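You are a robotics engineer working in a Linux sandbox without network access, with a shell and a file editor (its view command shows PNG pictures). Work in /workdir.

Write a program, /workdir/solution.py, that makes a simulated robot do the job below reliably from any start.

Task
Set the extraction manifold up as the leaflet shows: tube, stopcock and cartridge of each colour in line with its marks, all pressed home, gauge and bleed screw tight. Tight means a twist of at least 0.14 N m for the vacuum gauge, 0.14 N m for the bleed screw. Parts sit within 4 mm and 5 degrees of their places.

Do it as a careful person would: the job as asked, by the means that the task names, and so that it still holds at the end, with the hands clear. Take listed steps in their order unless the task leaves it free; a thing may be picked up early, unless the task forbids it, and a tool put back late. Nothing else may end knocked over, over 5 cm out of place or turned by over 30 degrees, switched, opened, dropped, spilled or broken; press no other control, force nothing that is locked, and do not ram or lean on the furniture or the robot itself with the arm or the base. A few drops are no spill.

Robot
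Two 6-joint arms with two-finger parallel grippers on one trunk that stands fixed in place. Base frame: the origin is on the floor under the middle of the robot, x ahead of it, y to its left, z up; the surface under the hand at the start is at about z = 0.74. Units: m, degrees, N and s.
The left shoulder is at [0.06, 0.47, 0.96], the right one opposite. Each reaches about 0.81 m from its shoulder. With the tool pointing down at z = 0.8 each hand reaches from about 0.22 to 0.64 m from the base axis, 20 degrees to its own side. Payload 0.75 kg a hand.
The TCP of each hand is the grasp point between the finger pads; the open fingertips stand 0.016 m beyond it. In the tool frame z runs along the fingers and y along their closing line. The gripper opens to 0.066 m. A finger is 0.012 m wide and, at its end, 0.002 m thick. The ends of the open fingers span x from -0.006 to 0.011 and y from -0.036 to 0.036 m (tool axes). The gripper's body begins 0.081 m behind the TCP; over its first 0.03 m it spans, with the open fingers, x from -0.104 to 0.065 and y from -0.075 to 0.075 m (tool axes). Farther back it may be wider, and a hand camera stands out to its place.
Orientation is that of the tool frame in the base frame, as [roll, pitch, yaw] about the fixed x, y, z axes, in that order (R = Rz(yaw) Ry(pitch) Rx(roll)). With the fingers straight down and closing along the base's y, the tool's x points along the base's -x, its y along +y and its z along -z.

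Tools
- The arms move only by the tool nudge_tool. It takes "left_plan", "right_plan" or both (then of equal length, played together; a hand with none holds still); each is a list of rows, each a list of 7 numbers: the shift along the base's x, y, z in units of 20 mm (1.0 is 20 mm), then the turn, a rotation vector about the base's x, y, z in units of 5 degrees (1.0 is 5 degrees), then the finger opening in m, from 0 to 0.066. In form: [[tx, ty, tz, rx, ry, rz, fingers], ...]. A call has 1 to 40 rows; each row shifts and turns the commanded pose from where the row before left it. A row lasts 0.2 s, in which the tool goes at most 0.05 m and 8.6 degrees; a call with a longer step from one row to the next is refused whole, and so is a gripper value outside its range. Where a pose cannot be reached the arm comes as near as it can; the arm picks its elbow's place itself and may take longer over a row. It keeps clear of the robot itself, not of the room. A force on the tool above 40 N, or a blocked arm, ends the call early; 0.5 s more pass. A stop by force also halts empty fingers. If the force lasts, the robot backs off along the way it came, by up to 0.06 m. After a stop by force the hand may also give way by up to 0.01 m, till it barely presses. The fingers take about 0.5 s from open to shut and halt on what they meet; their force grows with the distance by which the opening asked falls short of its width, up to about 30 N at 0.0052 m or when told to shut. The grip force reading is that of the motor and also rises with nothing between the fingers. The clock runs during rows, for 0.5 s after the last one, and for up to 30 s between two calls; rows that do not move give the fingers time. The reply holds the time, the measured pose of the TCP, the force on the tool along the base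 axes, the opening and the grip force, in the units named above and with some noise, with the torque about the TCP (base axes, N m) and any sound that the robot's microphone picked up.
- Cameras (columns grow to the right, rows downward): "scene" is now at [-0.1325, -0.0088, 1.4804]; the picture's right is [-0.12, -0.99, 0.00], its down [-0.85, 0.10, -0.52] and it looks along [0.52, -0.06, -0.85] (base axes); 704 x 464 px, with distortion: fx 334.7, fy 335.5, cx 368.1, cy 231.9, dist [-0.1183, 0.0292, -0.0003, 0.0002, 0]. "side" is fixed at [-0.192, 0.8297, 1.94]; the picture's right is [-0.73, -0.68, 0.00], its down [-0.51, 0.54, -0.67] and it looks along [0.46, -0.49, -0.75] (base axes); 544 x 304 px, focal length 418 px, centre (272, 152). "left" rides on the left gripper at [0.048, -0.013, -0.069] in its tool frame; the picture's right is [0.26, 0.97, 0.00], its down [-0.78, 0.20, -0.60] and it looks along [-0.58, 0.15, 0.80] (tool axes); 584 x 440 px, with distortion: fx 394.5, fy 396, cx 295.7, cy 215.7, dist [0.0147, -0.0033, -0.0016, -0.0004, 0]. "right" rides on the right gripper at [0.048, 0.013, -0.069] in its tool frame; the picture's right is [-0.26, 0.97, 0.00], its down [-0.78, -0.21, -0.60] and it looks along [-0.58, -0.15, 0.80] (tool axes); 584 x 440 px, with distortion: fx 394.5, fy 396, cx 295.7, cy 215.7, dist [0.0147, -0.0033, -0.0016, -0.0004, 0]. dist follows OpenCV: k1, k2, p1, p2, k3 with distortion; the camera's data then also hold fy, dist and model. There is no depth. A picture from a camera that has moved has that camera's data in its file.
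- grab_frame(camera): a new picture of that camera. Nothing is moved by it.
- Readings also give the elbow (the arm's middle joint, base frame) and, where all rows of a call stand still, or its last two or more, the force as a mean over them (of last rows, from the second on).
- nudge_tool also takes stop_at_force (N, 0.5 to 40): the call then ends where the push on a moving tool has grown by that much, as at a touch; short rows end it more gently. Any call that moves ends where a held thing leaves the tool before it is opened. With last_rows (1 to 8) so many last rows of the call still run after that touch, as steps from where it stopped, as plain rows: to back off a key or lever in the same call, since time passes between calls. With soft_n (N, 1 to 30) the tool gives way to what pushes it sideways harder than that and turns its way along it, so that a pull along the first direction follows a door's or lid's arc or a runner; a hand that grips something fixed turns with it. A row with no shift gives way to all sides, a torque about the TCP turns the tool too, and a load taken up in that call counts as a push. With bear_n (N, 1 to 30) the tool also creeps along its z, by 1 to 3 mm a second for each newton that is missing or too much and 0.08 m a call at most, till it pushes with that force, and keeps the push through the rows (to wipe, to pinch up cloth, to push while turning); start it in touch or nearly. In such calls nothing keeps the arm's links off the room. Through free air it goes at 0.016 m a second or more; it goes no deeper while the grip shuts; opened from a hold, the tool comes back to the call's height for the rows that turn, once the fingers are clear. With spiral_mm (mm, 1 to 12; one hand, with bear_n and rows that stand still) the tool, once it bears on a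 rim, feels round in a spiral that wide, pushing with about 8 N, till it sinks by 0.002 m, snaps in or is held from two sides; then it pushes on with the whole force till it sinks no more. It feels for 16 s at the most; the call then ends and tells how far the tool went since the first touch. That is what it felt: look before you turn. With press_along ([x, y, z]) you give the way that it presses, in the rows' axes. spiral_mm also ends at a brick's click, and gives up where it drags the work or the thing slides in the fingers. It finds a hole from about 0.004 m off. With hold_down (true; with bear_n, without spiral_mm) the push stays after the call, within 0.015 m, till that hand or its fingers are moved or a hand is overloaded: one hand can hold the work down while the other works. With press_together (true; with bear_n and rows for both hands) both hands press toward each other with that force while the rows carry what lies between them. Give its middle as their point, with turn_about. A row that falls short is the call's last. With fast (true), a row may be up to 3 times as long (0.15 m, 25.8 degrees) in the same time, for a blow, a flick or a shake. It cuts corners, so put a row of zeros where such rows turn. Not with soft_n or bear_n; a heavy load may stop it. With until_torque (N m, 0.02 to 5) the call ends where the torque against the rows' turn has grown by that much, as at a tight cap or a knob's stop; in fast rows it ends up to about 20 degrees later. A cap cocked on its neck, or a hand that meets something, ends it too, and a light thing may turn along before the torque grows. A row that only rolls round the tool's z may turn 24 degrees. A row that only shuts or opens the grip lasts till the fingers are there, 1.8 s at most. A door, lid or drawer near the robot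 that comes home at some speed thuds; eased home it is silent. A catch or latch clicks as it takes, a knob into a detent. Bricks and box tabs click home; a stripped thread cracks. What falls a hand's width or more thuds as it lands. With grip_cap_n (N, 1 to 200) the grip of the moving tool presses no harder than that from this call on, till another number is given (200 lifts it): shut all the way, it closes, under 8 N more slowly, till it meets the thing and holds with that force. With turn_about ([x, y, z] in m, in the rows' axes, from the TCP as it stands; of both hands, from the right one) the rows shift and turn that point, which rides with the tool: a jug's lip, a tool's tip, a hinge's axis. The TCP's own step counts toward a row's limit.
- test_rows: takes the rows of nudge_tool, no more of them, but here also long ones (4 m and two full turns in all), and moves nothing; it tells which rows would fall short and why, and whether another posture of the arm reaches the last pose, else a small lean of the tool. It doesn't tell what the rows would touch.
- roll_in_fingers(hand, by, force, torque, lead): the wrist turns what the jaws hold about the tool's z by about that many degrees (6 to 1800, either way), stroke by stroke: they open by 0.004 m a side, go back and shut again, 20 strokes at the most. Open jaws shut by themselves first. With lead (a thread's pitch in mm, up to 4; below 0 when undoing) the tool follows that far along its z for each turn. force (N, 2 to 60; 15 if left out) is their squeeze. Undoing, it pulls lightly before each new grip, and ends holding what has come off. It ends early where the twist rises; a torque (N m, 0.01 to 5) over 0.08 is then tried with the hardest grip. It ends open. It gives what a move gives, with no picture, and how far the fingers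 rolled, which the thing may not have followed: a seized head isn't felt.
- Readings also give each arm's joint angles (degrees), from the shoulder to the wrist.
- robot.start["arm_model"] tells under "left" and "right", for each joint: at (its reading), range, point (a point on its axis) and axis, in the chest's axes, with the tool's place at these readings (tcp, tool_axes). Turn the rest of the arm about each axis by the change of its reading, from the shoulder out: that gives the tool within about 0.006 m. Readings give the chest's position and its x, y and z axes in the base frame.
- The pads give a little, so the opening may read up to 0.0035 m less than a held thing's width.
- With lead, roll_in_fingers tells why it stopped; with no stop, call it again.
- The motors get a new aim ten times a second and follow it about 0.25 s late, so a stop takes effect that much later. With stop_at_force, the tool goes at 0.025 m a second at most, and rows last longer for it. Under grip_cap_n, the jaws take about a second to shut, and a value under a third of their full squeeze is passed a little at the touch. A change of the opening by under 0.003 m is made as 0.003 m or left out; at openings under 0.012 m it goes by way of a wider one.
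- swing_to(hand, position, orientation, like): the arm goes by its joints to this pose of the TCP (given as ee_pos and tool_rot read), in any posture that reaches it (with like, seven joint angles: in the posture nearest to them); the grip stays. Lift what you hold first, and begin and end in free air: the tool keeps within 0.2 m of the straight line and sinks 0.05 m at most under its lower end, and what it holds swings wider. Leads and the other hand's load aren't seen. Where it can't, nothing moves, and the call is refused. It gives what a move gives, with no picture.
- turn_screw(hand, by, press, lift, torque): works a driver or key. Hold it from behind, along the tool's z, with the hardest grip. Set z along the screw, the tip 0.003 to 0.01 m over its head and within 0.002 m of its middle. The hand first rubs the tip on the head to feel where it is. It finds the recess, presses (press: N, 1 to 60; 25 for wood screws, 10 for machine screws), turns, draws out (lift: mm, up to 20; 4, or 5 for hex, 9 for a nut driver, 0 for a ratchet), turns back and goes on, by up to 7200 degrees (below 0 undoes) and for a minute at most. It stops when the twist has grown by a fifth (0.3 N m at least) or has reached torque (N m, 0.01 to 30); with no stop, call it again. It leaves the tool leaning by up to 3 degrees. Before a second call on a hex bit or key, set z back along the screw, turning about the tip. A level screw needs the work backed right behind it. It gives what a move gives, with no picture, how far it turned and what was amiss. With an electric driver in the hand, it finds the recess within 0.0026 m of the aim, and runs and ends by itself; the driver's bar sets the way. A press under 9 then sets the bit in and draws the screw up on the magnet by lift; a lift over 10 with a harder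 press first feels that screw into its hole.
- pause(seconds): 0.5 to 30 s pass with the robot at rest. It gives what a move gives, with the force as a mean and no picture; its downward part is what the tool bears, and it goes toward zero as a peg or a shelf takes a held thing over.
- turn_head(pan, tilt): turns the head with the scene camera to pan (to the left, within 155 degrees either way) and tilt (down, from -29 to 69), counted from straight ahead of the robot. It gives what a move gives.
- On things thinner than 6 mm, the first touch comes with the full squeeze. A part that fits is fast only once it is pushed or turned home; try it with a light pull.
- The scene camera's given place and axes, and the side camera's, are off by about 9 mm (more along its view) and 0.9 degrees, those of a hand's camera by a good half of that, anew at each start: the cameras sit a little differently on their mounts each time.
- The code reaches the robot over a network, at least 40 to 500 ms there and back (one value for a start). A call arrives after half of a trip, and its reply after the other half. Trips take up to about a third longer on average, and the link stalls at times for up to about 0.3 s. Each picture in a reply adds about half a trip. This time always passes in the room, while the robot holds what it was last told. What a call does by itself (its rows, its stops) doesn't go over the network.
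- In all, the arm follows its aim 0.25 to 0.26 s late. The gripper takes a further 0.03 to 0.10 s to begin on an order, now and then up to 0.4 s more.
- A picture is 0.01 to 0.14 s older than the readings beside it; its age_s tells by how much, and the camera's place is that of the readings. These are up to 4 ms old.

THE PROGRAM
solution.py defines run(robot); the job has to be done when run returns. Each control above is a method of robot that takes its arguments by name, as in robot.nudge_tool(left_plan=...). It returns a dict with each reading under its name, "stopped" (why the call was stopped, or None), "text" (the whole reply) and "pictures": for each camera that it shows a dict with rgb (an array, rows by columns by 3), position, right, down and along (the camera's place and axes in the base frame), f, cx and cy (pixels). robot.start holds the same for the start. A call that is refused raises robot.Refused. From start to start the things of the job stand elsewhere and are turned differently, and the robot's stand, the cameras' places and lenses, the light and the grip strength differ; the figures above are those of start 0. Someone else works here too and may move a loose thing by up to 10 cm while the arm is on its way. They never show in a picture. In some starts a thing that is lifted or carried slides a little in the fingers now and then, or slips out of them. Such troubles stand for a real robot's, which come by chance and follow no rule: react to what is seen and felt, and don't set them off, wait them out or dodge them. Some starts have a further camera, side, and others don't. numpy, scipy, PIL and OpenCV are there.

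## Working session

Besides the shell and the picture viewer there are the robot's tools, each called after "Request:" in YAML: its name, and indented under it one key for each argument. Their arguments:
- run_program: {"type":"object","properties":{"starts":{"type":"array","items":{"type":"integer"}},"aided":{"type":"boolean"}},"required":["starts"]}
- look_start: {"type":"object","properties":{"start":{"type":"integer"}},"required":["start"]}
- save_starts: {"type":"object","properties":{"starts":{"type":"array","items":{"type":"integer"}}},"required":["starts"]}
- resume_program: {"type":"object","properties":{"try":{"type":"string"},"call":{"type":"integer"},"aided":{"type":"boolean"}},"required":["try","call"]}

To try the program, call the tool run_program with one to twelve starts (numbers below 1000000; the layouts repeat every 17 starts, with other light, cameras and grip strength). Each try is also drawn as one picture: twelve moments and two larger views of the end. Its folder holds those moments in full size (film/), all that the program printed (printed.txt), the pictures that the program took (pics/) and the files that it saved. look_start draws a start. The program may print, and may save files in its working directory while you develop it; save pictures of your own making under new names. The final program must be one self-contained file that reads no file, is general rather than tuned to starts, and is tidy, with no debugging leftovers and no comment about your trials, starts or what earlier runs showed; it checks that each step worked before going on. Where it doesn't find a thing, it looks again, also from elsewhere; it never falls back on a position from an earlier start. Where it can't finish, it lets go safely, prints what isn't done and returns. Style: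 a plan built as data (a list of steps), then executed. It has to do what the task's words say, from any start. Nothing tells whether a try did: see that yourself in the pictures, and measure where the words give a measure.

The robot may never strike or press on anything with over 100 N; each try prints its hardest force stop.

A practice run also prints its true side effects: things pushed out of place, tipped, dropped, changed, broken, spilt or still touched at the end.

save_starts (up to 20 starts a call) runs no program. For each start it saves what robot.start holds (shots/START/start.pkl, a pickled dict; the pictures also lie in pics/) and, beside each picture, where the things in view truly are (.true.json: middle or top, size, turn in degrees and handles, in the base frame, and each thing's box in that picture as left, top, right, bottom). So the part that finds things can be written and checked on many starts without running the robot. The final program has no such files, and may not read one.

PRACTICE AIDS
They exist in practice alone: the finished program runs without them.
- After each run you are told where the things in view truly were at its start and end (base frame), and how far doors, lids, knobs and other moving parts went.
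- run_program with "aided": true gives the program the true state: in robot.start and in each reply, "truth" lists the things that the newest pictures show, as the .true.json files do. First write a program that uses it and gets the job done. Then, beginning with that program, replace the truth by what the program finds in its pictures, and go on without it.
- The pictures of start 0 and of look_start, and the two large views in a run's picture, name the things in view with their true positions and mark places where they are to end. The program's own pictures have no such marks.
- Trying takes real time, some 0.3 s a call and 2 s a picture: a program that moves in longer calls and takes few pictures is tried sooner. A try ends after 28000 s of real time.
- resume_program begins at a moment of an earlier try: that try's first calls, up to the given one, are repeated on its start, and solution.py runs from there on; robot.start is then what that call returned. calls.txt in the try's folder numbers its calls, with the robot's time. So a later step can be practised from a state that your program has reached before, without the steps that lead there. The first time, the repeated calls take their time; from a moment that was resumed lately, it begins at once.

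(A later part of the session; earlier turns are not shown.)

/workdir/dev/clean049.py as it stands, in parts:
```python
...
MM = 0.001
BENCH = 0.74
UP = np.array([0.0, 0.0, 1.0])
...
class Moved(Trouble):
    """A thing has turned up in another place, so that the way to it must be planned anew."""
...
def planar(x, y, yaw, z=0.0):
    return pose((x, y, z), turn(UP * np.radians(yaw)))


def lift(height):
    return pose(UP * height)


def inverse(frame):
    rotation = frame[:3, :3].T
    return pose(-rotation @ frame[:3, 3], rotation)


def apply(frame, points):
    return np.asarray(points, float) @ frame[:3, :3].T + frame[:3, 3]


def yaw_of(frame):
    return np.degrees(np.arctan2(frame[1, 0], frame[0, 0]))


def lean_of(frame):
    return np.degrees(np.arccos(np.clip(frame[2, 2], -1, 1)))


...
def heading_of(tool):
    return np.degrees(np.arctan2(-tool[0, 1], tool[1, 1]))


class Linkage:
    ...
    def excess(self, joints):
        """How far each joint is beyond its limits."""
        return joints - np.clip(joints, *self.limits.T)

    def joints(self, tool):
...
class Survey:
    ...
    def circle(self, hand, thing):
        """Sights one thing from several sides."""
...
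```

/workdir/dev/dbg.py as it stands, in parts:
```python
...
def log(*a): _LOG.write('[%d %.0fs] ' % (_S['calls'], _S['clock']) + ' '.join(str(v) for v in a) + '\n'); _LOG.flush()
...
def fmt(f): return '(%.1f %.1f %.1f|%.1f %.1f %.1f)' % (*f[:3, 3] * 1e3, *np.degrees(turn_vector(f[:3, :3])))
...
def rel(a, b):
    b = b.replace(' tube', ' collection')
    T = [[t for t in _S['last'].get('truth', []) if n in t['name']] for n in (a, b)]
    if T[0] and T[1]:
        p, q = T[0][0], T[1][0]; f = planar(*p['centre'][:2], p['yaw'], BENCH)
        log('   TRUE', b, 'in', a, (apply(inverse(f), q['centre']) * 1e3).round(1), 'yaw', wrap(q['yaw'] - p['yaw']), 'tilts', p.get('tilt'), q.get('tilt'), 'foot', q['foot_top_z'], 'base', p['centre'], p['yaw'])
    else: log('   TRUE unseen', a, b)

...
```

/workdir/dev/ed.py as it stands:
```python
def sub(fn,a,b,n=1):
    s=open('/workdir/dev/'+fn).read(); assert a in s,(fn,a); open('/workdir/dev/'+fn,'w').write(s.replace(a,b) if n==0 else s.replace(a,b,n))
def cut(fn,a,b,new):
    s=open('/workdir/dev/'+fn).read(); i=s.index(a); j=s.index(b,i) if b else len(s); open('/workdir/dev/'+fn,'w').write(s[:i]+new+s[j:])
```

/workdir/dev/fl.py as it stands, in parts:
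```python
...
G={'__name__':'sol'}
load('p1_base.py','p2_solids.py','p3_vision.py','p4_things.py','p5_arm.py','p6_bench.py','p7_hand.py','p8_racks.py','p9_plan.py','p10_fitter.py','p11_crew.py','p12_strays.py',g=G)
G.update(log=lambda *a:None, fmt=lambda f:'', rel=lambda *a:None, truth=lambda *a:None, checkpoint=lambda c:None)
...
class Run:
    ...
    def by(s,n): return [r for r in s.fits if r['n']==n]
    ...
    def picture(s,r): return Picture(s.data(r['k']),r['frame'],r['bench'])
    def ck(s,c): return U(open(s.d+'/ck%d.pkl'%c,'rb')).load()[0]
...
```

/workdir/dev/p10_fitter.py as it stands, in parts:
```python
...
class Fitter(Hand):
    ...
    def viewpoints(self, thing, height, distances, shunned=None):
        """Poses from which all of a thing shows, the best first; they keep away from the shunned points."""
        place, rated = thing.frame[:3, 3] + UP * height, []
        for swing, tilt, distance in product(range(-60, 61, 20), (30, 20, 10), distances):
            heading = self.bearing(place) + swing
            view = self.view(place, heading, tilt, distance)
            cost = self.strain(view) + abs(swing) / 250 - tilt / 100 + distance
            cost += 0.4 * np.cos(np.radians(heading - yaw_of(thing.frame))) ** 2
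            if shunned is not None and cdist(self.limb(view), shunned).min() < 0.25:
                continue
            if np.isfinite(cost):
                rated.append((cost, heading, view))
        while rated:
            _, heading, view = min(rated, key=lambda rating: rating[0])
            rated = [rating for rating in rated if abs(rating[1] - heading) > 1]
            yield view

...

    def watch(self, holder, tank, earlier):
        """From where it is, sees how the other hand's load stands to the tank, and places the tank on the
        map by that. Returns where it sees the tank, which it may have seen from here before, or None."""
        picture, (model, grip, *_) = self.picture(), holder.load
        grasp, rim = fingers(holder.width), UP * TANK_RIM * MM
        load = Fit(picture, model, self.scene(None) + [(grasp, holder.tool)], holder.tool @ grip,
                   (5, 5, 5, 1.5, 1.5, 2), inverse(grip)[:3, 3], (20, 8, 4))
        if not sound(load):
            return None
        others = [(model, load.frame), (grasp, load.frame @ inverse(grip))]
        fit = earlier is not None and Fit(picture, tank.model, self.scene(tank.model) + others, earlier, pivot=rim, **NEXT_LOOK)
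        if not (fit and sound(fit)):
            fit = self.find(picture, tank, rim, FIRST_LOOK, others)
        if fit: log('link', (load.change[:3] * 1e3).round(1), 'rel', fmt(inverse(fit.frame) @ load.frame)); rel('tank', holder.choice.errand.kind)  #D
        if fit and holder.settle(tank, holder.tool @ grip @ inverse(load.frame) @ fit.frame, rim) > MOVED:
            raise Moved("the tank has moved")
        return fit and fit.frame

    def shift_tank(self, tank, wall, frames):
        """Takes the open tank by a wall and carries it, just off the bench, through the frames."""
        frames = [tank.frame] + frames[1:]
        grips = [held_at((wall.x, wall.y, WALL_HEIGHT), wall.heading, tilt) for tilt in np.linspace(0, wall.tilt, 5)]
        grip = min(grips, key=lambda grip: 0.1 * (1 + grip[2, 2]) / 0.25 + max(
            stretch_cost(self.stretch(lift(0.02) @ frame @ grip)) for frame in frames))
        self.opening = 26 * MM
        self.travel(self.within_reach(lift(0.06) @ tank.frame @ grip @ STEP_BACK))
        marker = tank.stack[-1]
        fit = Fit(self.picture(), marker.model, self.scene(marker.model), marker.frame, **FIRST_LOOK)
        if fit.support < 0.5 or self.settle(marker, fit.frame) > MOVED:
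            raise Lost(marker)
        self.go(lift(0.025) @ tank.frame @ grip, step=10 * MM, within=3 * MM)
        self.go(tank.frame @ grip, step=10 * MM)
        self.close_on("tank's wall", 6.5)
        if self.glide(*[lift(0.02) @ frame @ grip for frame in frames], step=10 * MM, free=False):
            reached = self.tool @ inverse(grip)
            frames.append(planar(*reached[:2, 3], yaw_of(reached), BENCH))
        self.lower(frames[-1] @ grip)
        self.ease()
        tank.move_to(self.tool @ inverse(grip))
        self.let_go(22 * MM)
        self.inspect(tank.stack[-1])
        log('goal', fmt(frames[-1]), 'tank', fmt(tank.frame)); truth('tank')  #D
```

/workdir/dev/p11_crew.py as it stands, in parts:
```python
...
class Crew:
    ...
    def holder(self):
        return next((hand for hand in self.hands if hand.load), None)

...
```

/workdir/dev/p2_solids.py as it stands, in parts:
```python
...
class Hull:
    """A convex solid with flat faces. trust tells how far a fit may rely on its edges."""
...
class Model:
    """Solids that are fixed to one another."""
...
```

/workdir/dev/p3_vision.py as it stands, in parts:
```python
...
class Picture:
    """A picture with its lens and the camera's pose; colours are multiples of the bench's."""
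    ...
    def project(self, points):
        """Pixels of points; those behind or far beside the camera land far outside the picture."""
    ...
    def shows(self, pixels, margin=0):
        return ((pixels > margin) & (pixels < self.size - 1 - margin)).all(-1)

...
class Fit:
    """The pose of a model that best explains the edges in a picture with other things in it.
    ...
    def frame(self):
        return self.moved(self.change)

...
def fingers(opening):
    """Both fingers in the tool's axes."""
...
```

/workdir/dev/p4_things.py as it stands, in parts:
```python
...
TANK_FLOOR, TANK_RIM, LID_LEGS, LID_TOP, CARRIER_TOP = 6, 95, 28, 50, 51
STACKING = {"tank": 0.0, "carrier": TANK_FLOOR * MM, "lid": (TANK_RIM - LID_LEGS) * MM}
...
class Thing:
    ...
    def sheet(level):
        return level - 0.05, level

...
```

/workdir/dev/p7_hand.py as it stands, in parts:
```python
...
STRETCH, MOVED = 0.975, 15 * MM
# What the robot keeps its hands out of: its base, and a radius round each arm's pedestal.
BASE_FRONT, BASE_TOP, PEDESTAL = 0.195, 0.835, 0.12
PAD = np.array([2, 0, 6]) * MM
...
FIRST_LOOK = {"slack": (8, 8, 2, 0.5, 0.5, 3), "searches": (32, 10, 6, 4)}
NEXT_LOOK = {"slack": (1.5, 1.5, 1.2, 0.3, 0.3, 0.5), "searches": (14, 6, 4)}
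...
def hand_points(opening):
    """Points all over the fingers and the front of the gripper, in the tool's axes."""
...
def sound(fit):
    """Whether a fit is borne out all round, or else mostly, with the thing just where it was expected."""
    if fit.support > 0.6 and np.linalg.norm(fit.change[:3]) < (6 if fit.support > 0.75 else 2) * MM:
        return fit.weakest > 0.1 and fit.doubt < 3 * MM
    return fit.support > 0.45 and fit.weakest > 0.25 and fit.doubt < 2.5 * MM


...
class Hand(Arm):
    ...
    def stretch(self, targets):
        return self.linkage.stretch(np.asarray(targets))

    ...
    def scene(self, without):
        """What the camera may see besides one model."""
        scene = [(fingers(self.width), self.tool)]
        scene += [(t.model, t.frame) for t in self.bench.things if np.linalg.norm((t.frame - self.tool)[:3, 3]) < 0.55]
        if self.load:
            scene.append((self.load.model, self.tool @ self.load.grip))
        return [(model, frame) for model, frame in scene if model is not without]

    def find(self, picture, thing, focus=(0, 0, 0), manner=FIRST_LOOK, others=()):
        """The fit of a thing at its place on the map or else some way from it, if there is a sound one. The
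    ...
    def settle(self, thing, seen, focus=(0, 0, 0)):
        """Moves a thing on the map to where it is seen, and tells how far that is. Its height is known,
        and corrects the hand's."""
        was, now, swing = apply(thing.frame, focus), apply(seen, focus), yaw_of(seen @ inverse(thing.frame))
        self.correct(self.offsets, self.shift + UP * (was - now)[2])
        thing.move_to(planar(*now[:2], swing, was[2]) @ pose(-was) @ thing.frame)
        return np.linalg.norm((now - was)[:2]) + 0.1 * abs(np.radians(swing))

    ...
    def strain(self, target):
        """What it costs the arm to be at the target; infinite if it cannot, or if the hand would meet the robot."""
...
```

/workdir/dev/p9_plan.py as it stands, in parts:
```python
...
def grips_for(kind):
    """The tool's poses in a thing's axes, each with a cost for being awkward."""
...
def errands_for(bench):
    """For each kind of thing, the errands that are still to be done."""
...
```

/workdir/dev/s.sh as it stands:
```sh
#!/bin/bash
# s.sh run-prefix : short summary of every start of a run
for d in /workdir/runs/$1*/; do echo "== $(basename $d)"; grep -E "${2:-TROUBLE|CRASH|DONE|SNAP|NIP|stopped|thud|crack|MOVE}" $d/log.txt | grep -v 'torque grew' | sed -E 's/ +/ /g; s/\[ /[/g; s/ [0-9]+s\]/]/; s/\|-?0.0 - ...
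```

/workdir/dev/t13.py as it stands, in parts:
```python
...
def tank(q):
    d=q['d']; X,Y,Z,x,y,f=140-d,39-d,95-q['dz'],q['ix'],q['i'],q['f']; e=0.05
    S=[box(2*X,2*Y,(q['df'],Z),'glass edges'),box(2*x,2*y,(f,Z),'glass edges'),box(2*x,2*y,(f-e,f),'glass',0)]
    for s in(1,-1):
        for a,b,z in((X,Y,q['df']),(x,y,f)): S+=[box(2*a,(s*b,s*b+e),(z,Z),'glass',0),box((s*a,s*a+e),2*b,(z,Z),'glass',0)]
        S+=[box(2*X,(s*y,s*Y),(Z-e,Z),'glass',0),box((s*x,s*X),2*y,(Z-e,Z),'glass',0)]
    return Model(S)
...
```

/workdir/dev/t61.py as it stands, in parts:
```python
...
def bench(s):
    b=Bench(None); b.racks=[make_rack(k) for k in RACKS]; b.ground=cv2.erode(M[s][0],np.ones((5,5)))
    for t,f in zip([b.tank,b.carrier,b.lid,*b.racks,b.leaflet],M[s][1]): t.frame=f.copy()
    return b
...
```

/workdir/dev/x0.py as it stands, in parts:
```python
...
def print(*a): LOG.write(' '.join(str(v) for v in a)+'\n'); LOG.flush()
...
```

View /tmp/a.png

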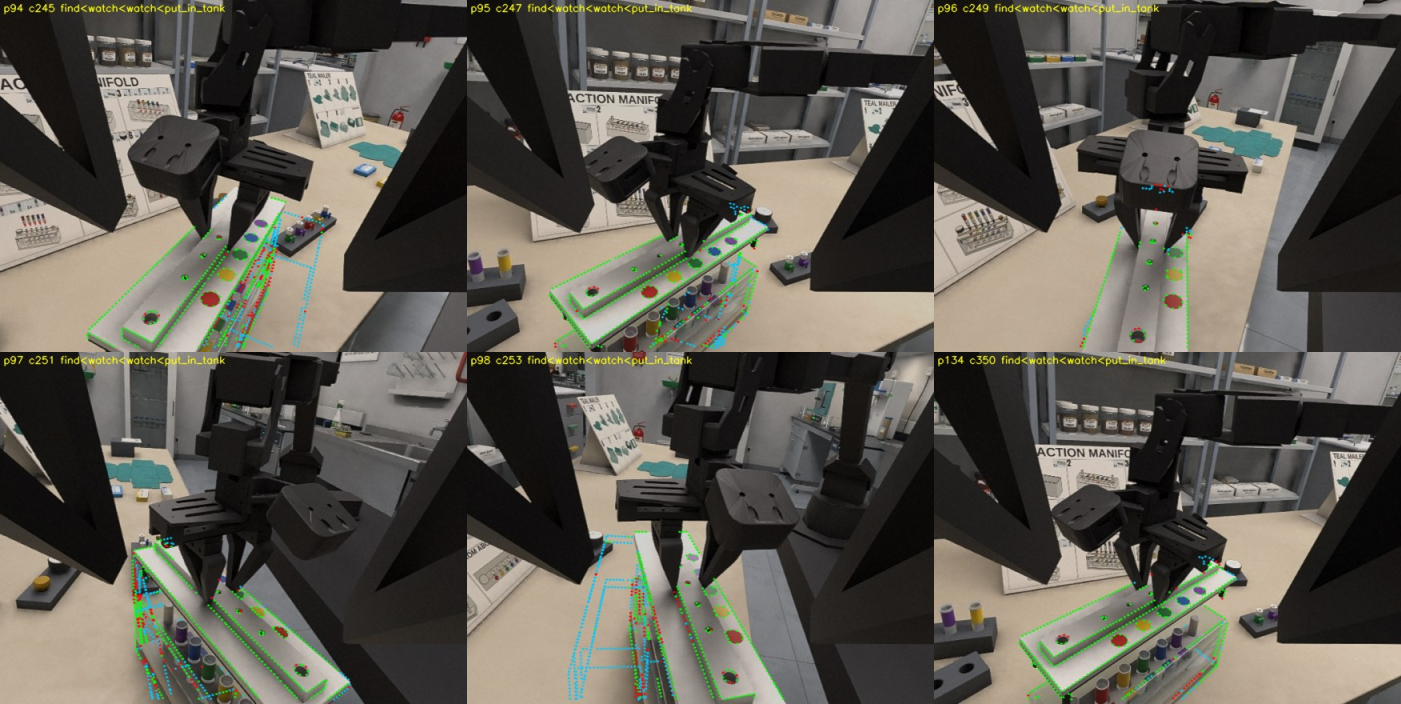

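```bash
cd /workdir/dev; cat > t92.py <<'E'
from fl import *
import glob,os
for d in sorted(sum([glob.glob('/workdir/runs/%s*/'%r) for r in sys.argv[1:]],[])):
    n=os.path.basename(d[:-1])
    if not os.path.exists(d+'fits.pkl'): continue
    L=Run(n); done=set()
    for r in L.fits:
        if r['n']<0 or not r['who'].startswith('find<watch') or r['n'] in done or len(done)>8: continue
        done.add(r['n']); pic=L.picture(r); tank=Model(r['model'].solids)
        car=[(m,f) for m,f in r['others'] if len(m.solids)>20 and abs(f[2,3]-BENCH-0.006)<0.003 and np.linalg.norm((f-r['guess'])[:2,3])<0.01]
        f0=Fit(pic,tank,r['others'],r['guess'],**r['kw']); s='%s p%d tank s%.2f w%.2f d%.1f %d'%(n,r['n'],f0.support,f0.weakest,f0.doubt*1e3,sound(f0))
        if car:
            m,f=car[0]; rest=[o for o in r['others'] if o[0] is not m]
            f1=Fit(pic,m,rest+[(tank,r['guess'])],f,**r['kw'])
            both=Model([Hull(q.corners/MM-UP*6,q.look,q.trust) for q in tank.solids]+m.solids)
            f2=Fit(pic,both,rest,f,**r['kw'])
            s+=' | car s%.2f w%.2f d%.1f %d | both s%.2f w%.2f d%.1f %d'%(f1.support,f1.weakest,f1.doubt*1e3,sound(f1),f2.support,f2.weakest,f2.doubt*1e3,sound(f2))
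            s+=' ch %s %s %s'%tuple((x.change[:2]*1e3).round(1) for x in (f0,f1,f2))
        print(s)
E
python t92.py 052 047
```

```text
047_start70 p33 tank s0.88 w0.82 d1.6 1
047_start70 p102 tank s0.87 w0.81 d1.4 1 | car s0.85 w0.78 d1.7 1 | both s0.80 w0.71 d1.2 1 ch [-1.1  2. ] [-1.4 -0.4] [-1.2  0.7]
047_start71 p36 tank s0.82 w0.75 d1.5 1
047_start71 p103 tank s0.76 w0.69 d1.3 1 | car s0.75 w0.68 d1.6 1 | both s0.78 w0.66 d1.2 1 ch [-2.7  3. ] [-1.4  1.3] [-1.9  1.6]
047_start72 p32 tank s0.71 w0.55 d1.6 1
047_start72 p95 tank s0.77 w0.66 d1.8 1 | car s0.64 w0.55 d2.3 1 | both s0.64 w0.55 d1.5 1 ch [-1.4  1.5] [0.5 0.7] [-1.3  0.4]
047_start72 p99 tank s0.53 w0.09 d5.4 0 | car s0.55 w0.47 d3.0 0 | both s0.51 w0.42 d2.1 1 ch [-2.1  1.9] [-5.5 -2.3] [-4.1 -0.9]
047_start73 p31 tank s0.81 w0.72 d1.3 1
047_start73 p95 tank s0.75 w0.59 d1.4 1 | car s0.73 w0.64 d2.0 1 | both s0.73 w0.62 d1.2 1 ch [1.6 2.1] [-0.2 -0.6] [1.1 0.4]
047_start73 p99 tank s0.50 w0.20 d3.3 0 | car s0.66 w0.53 d2.8 0 | both s0.57 w0.27 d2.1 1 ch [-2.2  5. ] [-12.7  -3.1] [-11.5  -1.5]
047_start74 p25 tank s0.78 w0.51 d1.4 1
047_start74 p89 tank s0.64 w0.51 d1.6 1 | car s0.81 w0.75 d2.1 1 | both s0.79 w0.61 d1.4 1 ch [-1.7 -1. ] [-1.6 -1.7] [-1.4 -0.5]
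047_start78 p24 tank s0.82 w0.59 d1.6 1
047_start78 p103 tank s0.53 w0.17 d2.0 0 | car s0.77 w0.67 d2.0 1 | both s0.66 w0.58 d1.4 1 ch [1.4 0.7] [1.  1.5] [1.4 1.7]
047_start78 p104 tank s0.45 w0.28 d2.1 1 | car s0.76 w0.74 d2.1 1 | both s0.62 w0.55 d1.6 1 ch [0.4 0.3] [0.7 1.3] [0.9 0.5]
047_start80 p39 tank s0.86 w0.82 d1.4 1
047_start80 p102 tank s0.82 w0.80 d1.7 1 | car s0.67 w0.53 d2.2 1 | both s0.72 w0.64 d1.4 1 ch [0.9 0.9] [0.1 0.1] [0.5 0.4]
052_start68 p26 tank s0.75 w0.50 d1.5 1
052_start68 p98 tank s0.80 w0.59 d1.4 1 | car s0.81 w0.71 d1.7 1 | both s0.78 w0.71 d1.2 1 ch [0.9 1.4] [0.9 1.4] [0.9 1.6]
052_start73 p31 tank s0.80 w0.67 d1.3 1
052_start73 p93 tank s0.71 w0.59 d1.4 1 | car s0.75 w0.67 d1.9 1 | both s0.72 w0.64 d1.2 1 ch [-2.1 -0. ] [-0.9  0. ] [-1.6  0.5]
052_start73 p97 tank s0.65 w0.25 d3.9 0 | car s0.69 w0.55 d2.9 0 | both s0.65 w0.45 d2.3 1 ch [1.6 8.3] [-10.2  -0.2] [-10.1   0.7]
052_start74 p25 tank s0.74 w0.49 d1.4 1
052_start74 p92 tank s0.61 w0.50 d1.9 1 | car s0.88 w0.84 d1.7 1 | both s0.72 w0.59 d1.6 1 ch [-4.2  0.3] [-2.5 -0.9] [-2.9 -1. ]
052_start78 p24 tank s0.79 w0.60 d1.7 1
052_start78 p106 tank s0.17 w0.17 d8.6 0 | car s0.17 w0.17 d8.7 0 | both s0.14 w0.14 d8.9 0 ch [ 0.  -1.6] [0.  0.4] [-0.   0.3]
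052_start78 p114 tank s0.00 w0.00 d11.5 0 | car s0.00 w0.00 d11.5 0 | both s0.00 w0.00 d11.5 0 ch [0. 0.] [0. 0.] [0. 0.]
052_start78 p115 tank s0.46 w0.35 d5.0 0 | car s0.83 w0.78 d2.8 1 | both s0.50 w0.45 d2.8 0 ch [-4.6 -1.6] [-2.4  1.6] [-2.4 -1.5]
052_start78 p129 tank s0.78 w0.75 d4.3 0 | car s0.50 w0.50 d9.0 0 | both s0.70 w0.67 d4.6 0 ch [-3.8 -0.7] [-0.5 -0. ] [-2.1 -0.7]
052_start79 p26 tank s0.75 w0.55 d1.5 1
052_start79 p95 tank s0.60 w0.55 d2.7 0 | car s0.69 w0.55 d2.6 1 | both s0.60 w0.50 d2.2 1 ch [-0.2 -0.8] [1.9 0.3] [ 1.6 -0.2]
052_start79 p96 tank s0.72 w0.63 d1.7 1 | car s0.77 w0.71 d1.8 1 | both s0.64 w0.51 d1.5 1 ch [-0.5 -0. ] [1.  1.6] [0.5 1.5]
052_start82 p26 tank s0.66 w0.48 d4.9 0
052_start82 p27 tank s0.64 w0.54 d3.7 0
052_start82 p28 tank s0.67 w0.42 d1.6 1
052_start82 p94 tank s0.54 w0.42 d4.4 0 | car s0.81 w0.81 d2.9 1 | both s0.59 w0.49 d2.8 0 ch [-0.3 -2.8] [-0.1 -0.3] [ 0.1 -0.4]
052_start82 p95 tank s0.66 w0.58 d2.7 0 | car s0.76 w0.71 d2.5 1 | both s0.67 w0.49 d2.3 1 ch [-1.6 -2.3] [-0.6 -0.2] [-0.6  0.1]
052_start82 p96 tank s0.00 w0.00 d11.5 0 | car s0.00 w0.00 d11.5 0 | both s0.00 w0.00 d11.5 0 ch [0. 0.] [0. 0.] [0. 0.]
052_start82 p97 tank s0.70 w0.32 d4.3 0 | car s0.85 w0.80 d2.5 1 | both s0.79 w0.72 d2.5 1 ch [-0.8 -2.1] [ 0.1 -1.5] [ 0.2 -1.7]
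052_start82 p98 tank s0.63 w0.54 d4.3 0 | car s0.55 w0.55 d6.5 0 | both s0.73 w0.55 d3.9 0 ch [-0.5 -2.1] [ 0.7 -0.1] [ 0.1 -2.2]
052_start82 p101 tank s0.42 w0.37 d4.7 0 | car s0.78 w0.78 d3.0 0 | both s0.54 w0.42 d2.8 0 ch [ 1.2 -2. ] [1.7 0.6] [1.9 0.4]
052_start84 p33 tank s0.79 w0.69 d1.5 1
052_start84 p96 tank s0.64 w0.60 d2.2 1 | car s0.69 w0.51 d2.4 1 | both s0.58 w0.40 d1.9 1 ch [-3.1 -0.8] [-1.   0.1] [-1.1 -0.5]
052_start84 p103 tank s0.64 w0.55 d2.3 1 | car s0.72 w0.62 d2.5 1 | both s0.61 w0.55 d2.1 1 ch [-2.9  3.9] [-0.6  5.3] [-2.2  4.2]
052_start84 p107 tank s0.57 w0.51 d2.9 0 | car s0.46 w0.24 d4.3 0 | both s0.60 w0.56 d2.6 0 ch [-3.3  2.5] [-2.9 -0.2] [-3.4  2.9]
052_start86 p35 tank s0.88 w0.83 d1.3 1
052_start86 p104 tank s0.75 w0.59 d1.4 1 | car s0.76 w0.63 d1.7 1 | both s0.65 w0.49 d1.5 1 ch [-4.6  2.9] [-2.8  3.8] [-3.5  3.8]
052_start87 p27 tank s0.76 w0.61 d1.6 1
052_start87 p97 tank s0.75 w0.62 d1.4 1 | car s0.89 w0.87 d1.7 1 | both s0.73 w0.61 d1.4 1 ch [-4.  -2.1] [-2.9 -2.8] [-3.2 -2.5]
```

```bash
cd /workdir/dev; cat > /tmp/e.py <<'E'
from ed import *
cut('p10_fitter.py','''    def watch(self, holder''','''    def shift_tank(''','''    def watch(self, holder, tank, earlier):
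        """From where it is, sees how the other hand's load stands to the tank, or else to the carrier in that,
        and places the tank on the map accordingly. Returns where it sees the tank, which it may have seen from
        here before, or None."""
        picture, (model, grip, *_) = self.picture(), holder.load
        grasp = fingers(holder.width)
        load = Fit(picture, model, self.scene(None) + [(grasp, holder.tool)], holder.tool @ grip,
                   (5, 5, 5, 1.5, 1.5, 2), inverse(grip)[:3, 3], (20, 8, 4))
        others = [(model, load.frame), (grasp, load.frame @ inverse(grip))]
        for thing in tank.stack if sound(load) else ():
            over = lift(STACKING[thing.name])
            rim = UP * TANK_RIM * MM - over[:3, 3]
            fit = earlier is not None and Fit(picture, thing.model, self.scene(thing.model) + others, earlier @ over,
                                              pivot=rim, **NEXT_LOOK)
            if not (fit and sound(fit)):
                fit = self.find(picture, thing, rim, FIRST_LOOK, others)
            if fit:
                log('link', thing.name, (load.change[:3] * 1e3).round(1), 'rel', fmt(over @ inverse(fit.frame) @ load.frame)); rel('tank', holder.choice.errand.kind)  #D
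                if holder.settle(thing, holder.tool @ grip @ inverse(load.frame) @ fit.frame, rim) > MOVED:
                    raise Moved("the tank has moved")
                return fit.frame @ inverse(over)
        return None

''')
sub('p10_fitter.py','''            view = self.view(place, heading, tilt, distance)
            cost = self.strain(view) + abs(swing) / 250 - tilt / 100 + distance
            cost += 0.4 * np.cos(np.radians(heading - yaw_of(thing.frame))) ** 2
''','''            end_on = np.cos(np.radians(heading - yaw_of(thing.frame))) ** 2
            view = self.view(place - apply(planar(0, 0, heading), (0.05 * end_on, 0, 0)), heading, tilt, distance)
            cost = self.strain(view) + abs(swing) / 250 - tilt / 100 + distance + 0.4 * end_on
''')
sub('p10_fitter.py','product(range(-60, 61, 20), (30, 20, 10), distances)','product(range(-80, 81, 20), (30, 20, 10), distances)')
E
PYTHONPATH=. python /tmp/e.py; cat > /tmp/t.py <<'E'
from fl import *
L=Run('052_start77'); c=L.ck(57); b=c.bench
for t in b.things: print(t.name,(t.frame[:3,3]*1e3).round(),round(yaw_of(t.frame)))
h=c.hands[0]; e=errands_for(b)['carrier'][0]
for grip,aw in grips_for('carrier'):
    tool=b.carrier.frame@grip; j=h.linkage.joints(tool); p=apply(tool,hand_points(0.03))
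    print('head %.0f tilt %.0f'%(heading_of(tool),180-lean_of(grip)),'j',np.degrees(j).round(),'exc',np.degrees(h.linkage.excess(j)).round(),'str %.2f'%h.stretch(tool),'base',((p[:,0]<BASE_FRONT)&(p[:,2]<BASE_TOP)).sum(),'ped %.3f'%np.linalg.norm(p[:,:2]-h.linkage.shoulder[:2],axis=1).min(), h.strain(tool))
print(np.degrees(h.linkage.limits).round())
E
PYTHONPATH=. python /tmp/t.py; ls /workdir/runs/052_start77*/ /workdir/runs/052_start77*/film
```

```text
/workdir/runs/052_start77/:
calls.txt
ck0.pkl
ck41.pkl
ck54.pkl
ck57.pkl
ck58.pkl
ck82.pkl
film
film.png
fits.pkl
log.txt
p001.jpg
p002.jpg
p003.jpg
p004.jpg
p005.jpg
p006.jpg
p007.jpg
p008.jpg
p009.jpg
p010.jpg
p011.jpg
p012.jpg
p013.jpg
p014.jpg
p015.jpg
p016.jpg
p017.jpg
p018.jpg
p019.jpg
p020.jpg
p021.jpg
p022.jpg
p023.jpg
p024.jpg
p025.jpg
p026.jpg
p027.jpg
p028.jpg
p029.jpg
pics
printed.txt
solution.py

/workdir/runs/052_start77/film:
00_0s.png
01_12s.png
02_25s.png
03_48s.png
04_66s.png
05_90s.png
06_101s.png
07_134s.png
08_153s.png
09_176s.png
10_209s.png
11_223s.pngTraceback (most recent call last):
  File "/tmp/t.py", line 1, in <module>
    from fl import *
  File "/workdir/dev/fl.py", line 2, in <module>
    from dv import *
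  File "/workdir/dev/dv.py", line 1, in <module>
    import pickle,glob,json,sys,time,numpy as np,cv2
ModuleNotFoundError: No module named 'cv2'
```

```bash
cd /workdir/dev; cp /tmp/t.py t93.py; python t93.py
```

```text
tank [363. -25. 740.] -72
carrier [226. 328. 740.] -89
lid [ 246. -301.  740.] -93
tube rack [338. 287. 740.] -97
cartridge rack [427. 258. 740.] -100
stopcock rack [ 358. -288.  740.] -88
screw rack [ 465. -270.  740.] -71
leaflet [ 691. -144.  740.] -89
head -89 tilt 0 j [-42.   2. 148.   0.  30.  48.] exc [0. 0. 0. 0. 0. 0.] str 0.37 base 12 ped 0.151 inf
head -89 tilt 8 j [-36.  -1. 152. -16.  25.  68.] exc [0. 0. 0. 0. 0. 0.] str 0.34 base 12 ped 0.139 inf
head -89 tilt 16 j [-28.  -1. 155. -39.  23.  96.] exc [0. 0. 0. 0. 0. 0.] str 0.31 base 13 ped 0.129 inf
head -89 tilt 24 j [-21.   0. 158. -61.  26. 126.] exc [0. 0. 0. 0. 0. 0.] str 0.29 base 15 ped 0.119 inf
head -89 tilt 8 j [-47.   5. 144.   9.  37.  35.] exc [0. 0. 0. 0. 0. 0.] str 0.40 base 12 ped 0.159 inf
head -89 tilt 16 j [-51.   9. 140.  14.  45.  27.] exc [0. 0. 0. 0. 0. 0.] str 0.43 base 13 ped 0.168 inf
head -89 tilt 24 j [-54.  13. 136.  17.  52.  22.] exc [0. 0. 0. 0. 0. 0.] str 0.47 base 15 ped 0.178 inf
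head 91 tilt 0 j [ -41.    1.  149.    0.   30. -132.] exc [0. 0. 0. 0. 0. 0.] str 0.36 base 12 ped 0.135 inf
head 91 tilt 8 j [ -46.    4.  145.    9.   37. -144.] exc [0. 0. 0. 0. 0. 0.] str 0.39 base 12 ped 0.140 inf
head 91 tilt 16 j [ -50.    8.  141.   14.   45. -152.] exc [0. 0. 0. 0. 0. 0.] str 0.43 base 13 ped 0.147 inf
head 91 tilt 24 j [ -54.   13.  136.   17.   52. -158.] exc [0. 0. 0. 0. 0. 0.] str 0.46 base 15 ped 0.158 inf
head 91 tilt 8 j [ -35.   -1.  152.  -16.   24. -111.] exc [0. 0. 0. 0. 0. 0.] str 0.33 base 12 ped 0.134 inf
head 91 tilt 16 j [-27.  -1. 156. -39.  23. -82.] exc [0. 0. 0. 0. 0. 0.] str 0.31 base 13 ped 0.126 inf
head 91 tilt 24 j [-20.   1. 158. -62.  26. -53.] exc [0. 0. 0. 0. 0. 0.] str 0.29 base 15 ped 0.117 inf
[[-167.  167.]
 [ -96.   62.]
 [  10.  170.]
 [-120.  120.]
 [  10.  118.]
 [-167.  167.]]
```

View /workdir/runs/052_start77/film/06_101s.png

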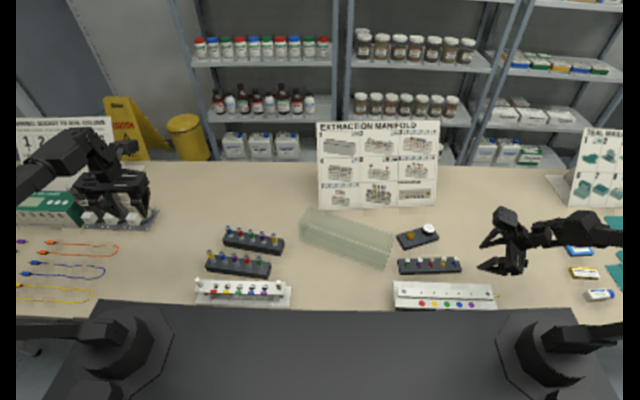

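```bash
cd /workdir/dev; cat > t94.py <<'E'
from fl import *
L=Run('052_start78')
ims=[]
for n in (98,104):
    r=L.by(n)[0]; pic=L.picture(r); im=np.clip(pic.colours*pic.bench*(170/pic.bench.mean()),0,255); im=(255*(im/255)**0.5).astype('uint8').copy()
    for (x,z),c in (((0.195,0.835),(255,0,0)),((0.17,0.80),(0,255,0)),((0.16,0.76),(0,0,255)),((0.14,0.80),(255,255,0))):
        px=pic.project(np.array([(x,y,z) for y in np.arange(-0.6,0.6,0.01)]))
        for p in px:
            if pic.shows(p): cv2.circle(im,tuple(int(v) for v in p),1,c,-1)
    ims.append(im[::-1,::-1])
for nm in ('scene','side'):
    d=json.load(open('/workdir/start0/pics/000_%s.json'%nm)); d['rgb']=np.array(Image.open('/workdir/shots/0/pics/000_%s.png'%nm).convert('RGB')) if os.path.exists('/workdir/shots/0/pics/000_%s.png'%nm) else np.array(Image.open('/workdir/start0/pics/000_%s.png'%nm).convert('RGB'))
    pic=Picture(d); im=(255*(d['rgb']/255)**0.6).astype('uint8').copy()
    for (x,z),c in (((0.195,0.835),(255,0,0)),((0.17,0.80),(0,255,0)),((0.16,0.76),(0,0,255)),((0.14,0.80),(255,255,0))):
        for p in pic.project(np.array([(x,y,z) for y in np.arange(-0.6,0.6,0.02)])):
            if pic.shows(p): cv2.circle(im,tuple(int(v) for v in p),1,c,-1)
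    ims.append(cv2.resize(im,(584,440)))
sheet(ims,2)
E
sed -i '1a import os' t94.py; python t94.py
```

```text
(no output)
```

View /tmp/a.png

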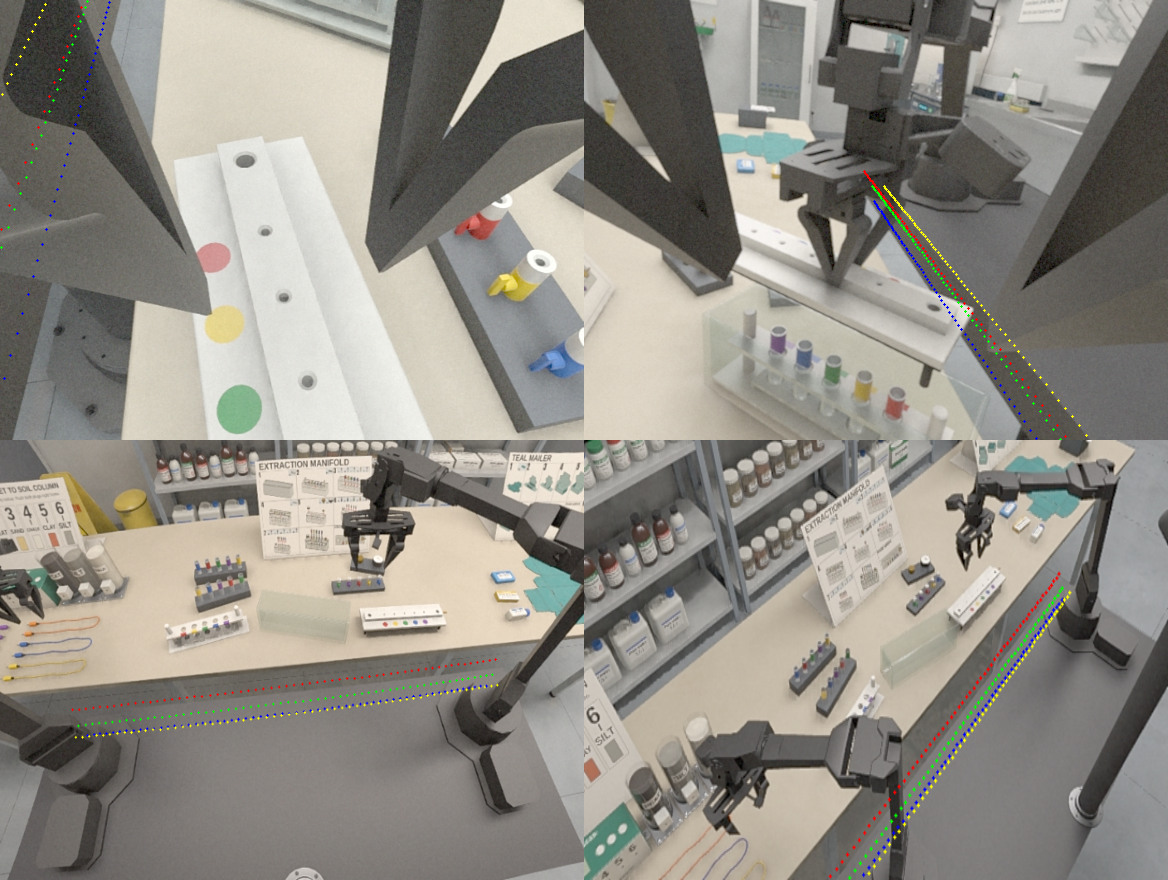

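```bash
cd /workdir/dev; sed -i 's/BASE_FRONT, BASE_TOP, PEDESTAL = 0.195, 0.835, 0.12/BASE_FRONT, BASE_TOP, PEDESTAL = 0.168, 0.835, 0.12/' p7_hand.py; for s in 73 79 68; do W=190 ./s.sh 052_start$s 'TROUBLE|CRASH|DONE|stopped|thud|crack|FOUND|RESCUE|SPOT|DROP|TRUE.*(yellow|red|blue).*[0-9]\] |GUESS| AT ' | grep -v ' in ' | awk '!s[$2 $3 $4 $5 $6 $7]++' | tail -32; done
```

```text
[707] GUESS -0.13 [0. 0.] (536.4 284.2 819.8|-1.1 2.0 -100.5) lean 2 low 79.8
[707] GUESS -0.13 [0. 0.] (530.8 284.2 820.6|11.7 7.5 43.5) lean 14 low 80.2
[707] GUESS -0.13 [0. 0.] (500.7 277.8 819.9|-4.1 7.6 120.0) lean 7 low 79.7
[709] GUESS 0.08 [0.27 0.48] (628.3 215.1 770.3|-44.0 32.7 4.0) lean 55 low 28.7
[709] GUESS 0.08 [0.58 0.27] (644.7 211.2 769.4|-44.9 32.6 58.6) lean 53 low 28.0
[709] GUESS 0.08 [0.28 0.35] (702.7 230.7 768.9|5.3 -81.1 -81.8) lean 73 low 24.8
[709] GUESS 0.07 [0.21 0.23] (663.3 301.8 776.4|45.0 -56.5 68.0) lean 67 low 33.6
[711] GUESS -0.17 [0.24 0.09] (773.1 502.6 811.9|-15.4 -19.8 -144.4) lean 19 low 71.3
[711] GUESS -0.18 [0.14 0.15] (782.1 476.3 826.8|-41.9 14.0 62.7) lean 42 low 85.4
[711] GUESS -0.19 [0.26 0.23] (752.9 541.1 821.0|42.8 -26.0 163.5) lean 34 low 79.9
[711] GUESS -0.20 [0.17 0.16] (739.1 560.2 846.1|-0.7 72.4 -80.2) lean 66 low 103.7
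[715] GUESS -0.27 [0.34 0.2 ] (552.4 406.6 889.6|-12.1 -50.3 -73.1) lean 48 low 148.2
[715] GUESS -0.29 [0.2 0.17] (518.9 378.7 900.4|-47.5 40.8 87.6) lean 56 low 158.7
[715] GUESS -0.27 [0.18 0.32] (463.7 419.1 893.5|-40.3 24.6 -90.1) lean 42 low 152.2
[715] GUESS -0.28 [0.28 0.3 ] (562.4 453.6 874.7|-20.7 -17.2 110.0) lean 23 low 133.9
[727] GUESS 0.07 [0.3 0.08] (383.3 -100.4 802.9|15.7 -9.5 17.8) lean 18 low 62.2
[727] GUESS 0.06 [0.03 0.21] (338.8 -155.1 841.4|-17.5 80.9 47.9) lean 80 low 96.0
[727] GUESS 0.05 [0.29 0.17] (385.0 -77.7 807.7|-5.1 -59.3 157.5) lean 41 low 66.4
[727] GUESS 0.05 [0.19 0.14] (400.1 -55.7 846.9|-1.5 -93.8 110.2) lean 76 low 102.6
[746] GUESS 0.03 [0.32 0.44] (426.8 804.7 745.5|74.9 -45.9 -16.2) lean 87 low -1.4
[746] GUESS 0.02 [0.33 0.24] (403.3 821.5 743.9|59.3 -56.8 51.4) lean 79 low -1.3
[746] GUESS 0.03 [0.39 0.14] (383.3 722.1 755.0|-88.0 35.8 17.1) lean 95 low -0.6
[746] GUESS 0.02 [0. 0.11] (329.5 782.9 742.3|96.3 14.4 128.3) lean 73 low -1.5
[785] GUESS 0.08 [0.42 0.44] (533.8 -715.8 746.1|-111.0 -18.4 111.0) lean 89 low -1.6
[785] GUESS 0.08 [0.34 0.29] (415.7 -709.0 746.7|115.0 20.0 118.0) lean 89 low -0.9
[785] GUESS 0.07 [0.21 0.24] (528.1 -685.4 751.1|70.7 -62.9 -47.6) lean 91 low -0.0
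[785] GUESS 0.06 [0.4 0.2] (415.4 -724.1 747.1|-72.7 49.9 -50.9) lean 84 low 0.3
[787] GUESS 0.01 [0.31 0.42] (484.0 -835.2 744.9|-81.1 37.9 50.7) lean 86 low -2.0
[787] GUESS 0.01 [0.25 0.42] (449.9 -720.4 767.5|34.6 107.4 -65.5) lean 104 low 0.8
[787] GUESS 0.01 [0.57 0.39] (477.7 -718.6 749.6|27.9 112.9 -113.3) lean 90 low -0.0
[787] GUESS -0.00 [0.52 0.32] (435.9 -739.3 781.1|117.2 25.2 35.3) lean 117 low -0.5
[787] CRASH Hopeless('the yellow cartridge is nowhere on the bench') search:2687<retrieve:2694<recover:2730
[637] GUESS 0.39 [0.1 0.19] (480.1 -753.2 766.8|-155.7 55.2 65.3) lean 137 low -3.3
[637] GUESS 0.38 [0.06 0.24] (439.7 -758.8 742.9|119.1 22.9 128.6) lean 87 low -2.4
[637] GUESS 0.39 [0.12 0.3 ] (456.8 -744.3 743.5|61.7 4.4 118.7) lean 50 low 2.0
[637] GUESS 0.07 [0.66 0.3 ] (290.3 -764.1 746.2|5.8 -78.4 -154.1) lean 54 low 0.5
[637] GUESS 0.07 [0.48 0.36] (284.0 -751.6 745.0|-41.9 40.3 -32.6) lean 57 low 3.4
[637] GUESS 0.07 [0.45 0.54] (303.0 -728.3 770.6|3.2 -146.1 50.3) lean 135 low 1.1
[637] GUESS 0.09 [0.51 0.58] (299.2 -767.9 772.2|9.5 -164.7 -67.1) lean 136 low 2.2
[639] GUESS 0.28 [0.36 0.13] (453.9 -744.8 762.5|-69.9 -97.1 17.5) lean 119 low -0.1
[639] GUESS 0.31 [0.13 0.22] (430.8 -737.5 778.0|-129.4 100.0 -13.1) lean 162 low 2.0
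[639] GUESS 0.30 [0.32 0.3 ] (444.3 -727.8 776.8|-75.6 -149.5 33.2) lean 156 low 1.6
[639] GUESS -0.09 [0.24 0.17] (406.6 -727.4 778.2|58.5 72.7 79.3) lean 84 low 24.8
[639] GUESS 0.16 [0.5 0.61] (292.7 -743.1 774.9|-22.3 158.4 -6.7) lean 160 low -0.8
[639] GUESS -0.27 [0.28 0.32] (290.1 -722.7 782.0|29.6 -22.1 24.6) lean 37 low 40.8
[639] GUESS 0.10 [0.42 0.49] (295.1 -720.9 742.2|19.3 4.3 23.1) lean 20 low 1.5
[639] GUESS -0.25 [0.42 0.62] (285.8 -728.3 796.1|-24.0 153.7 -39.0) lean 146 low 23.1
[639] GUESS 0.36 [0.21 0.31] (449.8 -739.6 777.8|-100.9 -128.2 -16.3) lean 160 low 1.8
[639] GUESS 0.35 [0.25 0.35] (447.7 -751.7 765.7|-119.4 84.7 50.9) lean 134 low -3.8
[639] GUESS 0.34 [0.09 0.22] (445.3 -733.5 741.4|40.8 -7.6 106.5) lean 36 low 0.3
[639] GUESS 0.33 [0.04 0.2 ] (468.5 -738.5 776.2|140.9 -67.5 -33.0) lean 149 low 2.5
[639] GUESS 0.08 [0.59 0.39] (290.1 -741.6 743.3|-35.0 6.5 53.0) lean 34 low 2.2
[639] GUESS 0.08 [0.42 0.57] (298.2 -736.2 778.3|-158.8 29.5 17.4) lean 159 low 2.6
[639] GUESS 0.07 [0.48 0.3 ] (287.9 -745.5 743.2|-52.7 27.1 -17.2) lean 59 low 1.5
[639] GUESS 0.07 [0.5 0.63] (297.4 -715.8 755.7|69.3 -0.9 -1.5) lean 69 low 5.7
[658] GUESS -0.19 [0.05 0.34] (828.4 455.4 800.2|36.5 62.1 115.2) lean 59 low 53.1
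[658] GUESS -0.20 [0.42 0.33] (849.4 466.3 822.0|-71.0 -136.8 7.6) lean 154 low 47.1
[658] GUESS -0.20 [0.28 0.39] (841.3 484.0 810.4|76.5 46.7 -46.9) lean 86 low 62.8
[658] GUESS -0.21 [0.29 0.28] (839.1 460.7 826.5|-87.2 -134.3 -17.3) lean 157 low 50.9
[668] GUESS -0.19 [0.34 0.36] (933.4 448.5 970.9|-57.0 52.8 49.0) lean 75 low 227.5
[668] GUESS -0.20 [0.29 0.41] (938.5 481.0 985.5|54.6 -129.5 63.0) lean 126 low 219.7
[668] GUESS -0.21 [0.41 0.32] (947.7 455.8 991.1|-162.4 21.3 37.2) lean 152 low 216.7
[668] GUESS -0.21 [0.3 0.35] (926.7 472.9 983.1|121.3 -15.7 81.1) lean 106 low 227.8
[684] CRASH Hopeless('the blue stopcock is nowhere on the bench') search:2687<retrieve:2694<recover:2730
[508] GUESS 0.36 [0.42 0.64] (627.0 -41.9 744.6|-33.8 89.7 -56.2) lean 91 low -1.7
[508] FOUND red stopcock (659.4 -50.5 745.8|128.7 -22.1 -122.3) lean 94 centre [0.643 -0.046 0.744]
[516] GUESS 0.58 [0.54 0.59] (656.4 -47.1 744.5|107.8 -19.5 -122.4) lean 83 low -0.6
[516] GUESS 0.49 [0.57 0.58] (623.3 -47.6 749.8|126.7 17.6 107.2) lean 99 low -1.6
[516] GUESS 0.44 [0.29 0.5 ] (622.1 -40.7 745.4|1.8 92.4 -4.5) lean 92 low -2.1
[516] GUESS 0.39 [0.23 0.38] (630.4 -27.9 744.7|28.4 91.4 -52.2) lean 91 low -1.8
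[516] FOUND red stopcock (656.4 -47.1 744.5|107.8 -19.5 -122.4) lean 83 centre [0.639 -0.045 0.746]
[522] GUESS 0.44 [0.57 0.47] (660.1 -52.5 744.5|-123.9 19.1 120.7) lean 92 low -2.8
[522] GUESS 0.36 [0.41 0.42] (661.0 -39.5 742.9|-3.4 -87.0 7.6) lean 87 low -2.6
[522] GUESS 0.27 [0.09 0.43] (623.9 -42.8 750.4|6.3 100.1 -3.7) lean 100 low -1.9
[522] GUESS 0.27 [0.16 0.35] (627.8 -40.6 743.7|-5.0 86.8 -23.1) lean 86 low -1.4
[522] FOUND red stopcock (660.1 -52.5 744.5|-123.9 19.1 120.7) lean 92 centre [0.644 -0.046 0.744]
[527] GUESS 0.57 [0.64 0.62] (659.7 -49.7 746.2|125.4 -20.9 -122.3) lean 92 low -1.0
[527] GUESS 0.47 [0.62 0.56] (625.3 -46.9 750.4|127.9 17.0 106.2) lean 100 low -1.6
[527] GUESS 0.36 [0.2 0.4] (645.3 -62.5 745.0|-84.4 -61.3 -66.3) lean 96 low -4.7
[527] GUESS 0.41 [0.29 0.65] (629.6 -35.6 741.5|7.6 85.0 -20.9) lean 85 low -3.7
[527] FOUND red stopcock (659.7 -49.7 746.2|125.4 -20.9 -122.3) lean 92 centre [0.643 -0.045 0.745]
[535] GUESS 0.58 [0.58 0.71] (656.8 -49.1 745.9|116.4 -23.4 -123.8) lean 87 low 0.5
[535] GUESS 0.55 [0.38 0.61] (656.9 -38.1 745.5|8.1 -86.5 13.0) lean 87 low 0.0
[535] GUESS 0.44 [0.28 0.65] (626.4 -52.5 742.3|-107.1 -33.2 -134.8) lean 79 low -1.9
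[535] GUESS 0.51 [0.71 0.52] (623.9 -49.4 749.0|133.2 9.5 116.7) lean 98 low -1.7
[535] FOUND red stopcock (656.8 -49.1 745.9|116.4 -23.4 -123.8) lean 87 centre [0.64 -0.045 0.746]
[544] GUESS 0.60 [0.54 0.75] (657.4 -48.2 745.8|114.6 -21.9 -119.1) lean 88 low -0.2
[544] GUESS 0.45 [0.43 0.45] (623.5 -46.1 748.6|-17.4 104.9 11.1) lean 106 low -7.1
[544] GUESS 0.51 [0.61 0.41] (623.1 -49.8 746.6|123.3 19.2 118.7) lean 93 low -0.8
[544] GUESS 0.40 [0.52 0.07] (632.7 -33.1 743.3|22.1 86.0 -47.9) lean 85 low -1.8
[544] FOUND red stopcock (657.4 -48.2 745.8|114.6 -21.9 -119.1) lean 88 centre [0.64 -0.046 0.746]
[550] GUESS 0.52 [0.68 0.59] (660.0 -49.5 746.3|127.0 -20.9 -119.2) lean 94 low -2.2
[550] GUESS 0.44 [0.41 0.47] (657.4 -59.2 753.6|-53.5 -94.8 -9.2) lean 109 low -3.2
[550] GUESS 0.45 [0.55 0.59] (626.0 -47.9 744.8|125.9 6.2 122.2) lean 92 low -2.2
[550] GUESS 0.44 [0.39 0.39] (658.9 -32.1 740.7|12.4 -86.2 26.3) lean 86 low -4.7
[550] FOUND red stopcock (660.0 -49.5 746.3|127.0 -20.9 -119.2) lean 94 centre [0.643 -0.045 0.744]
```

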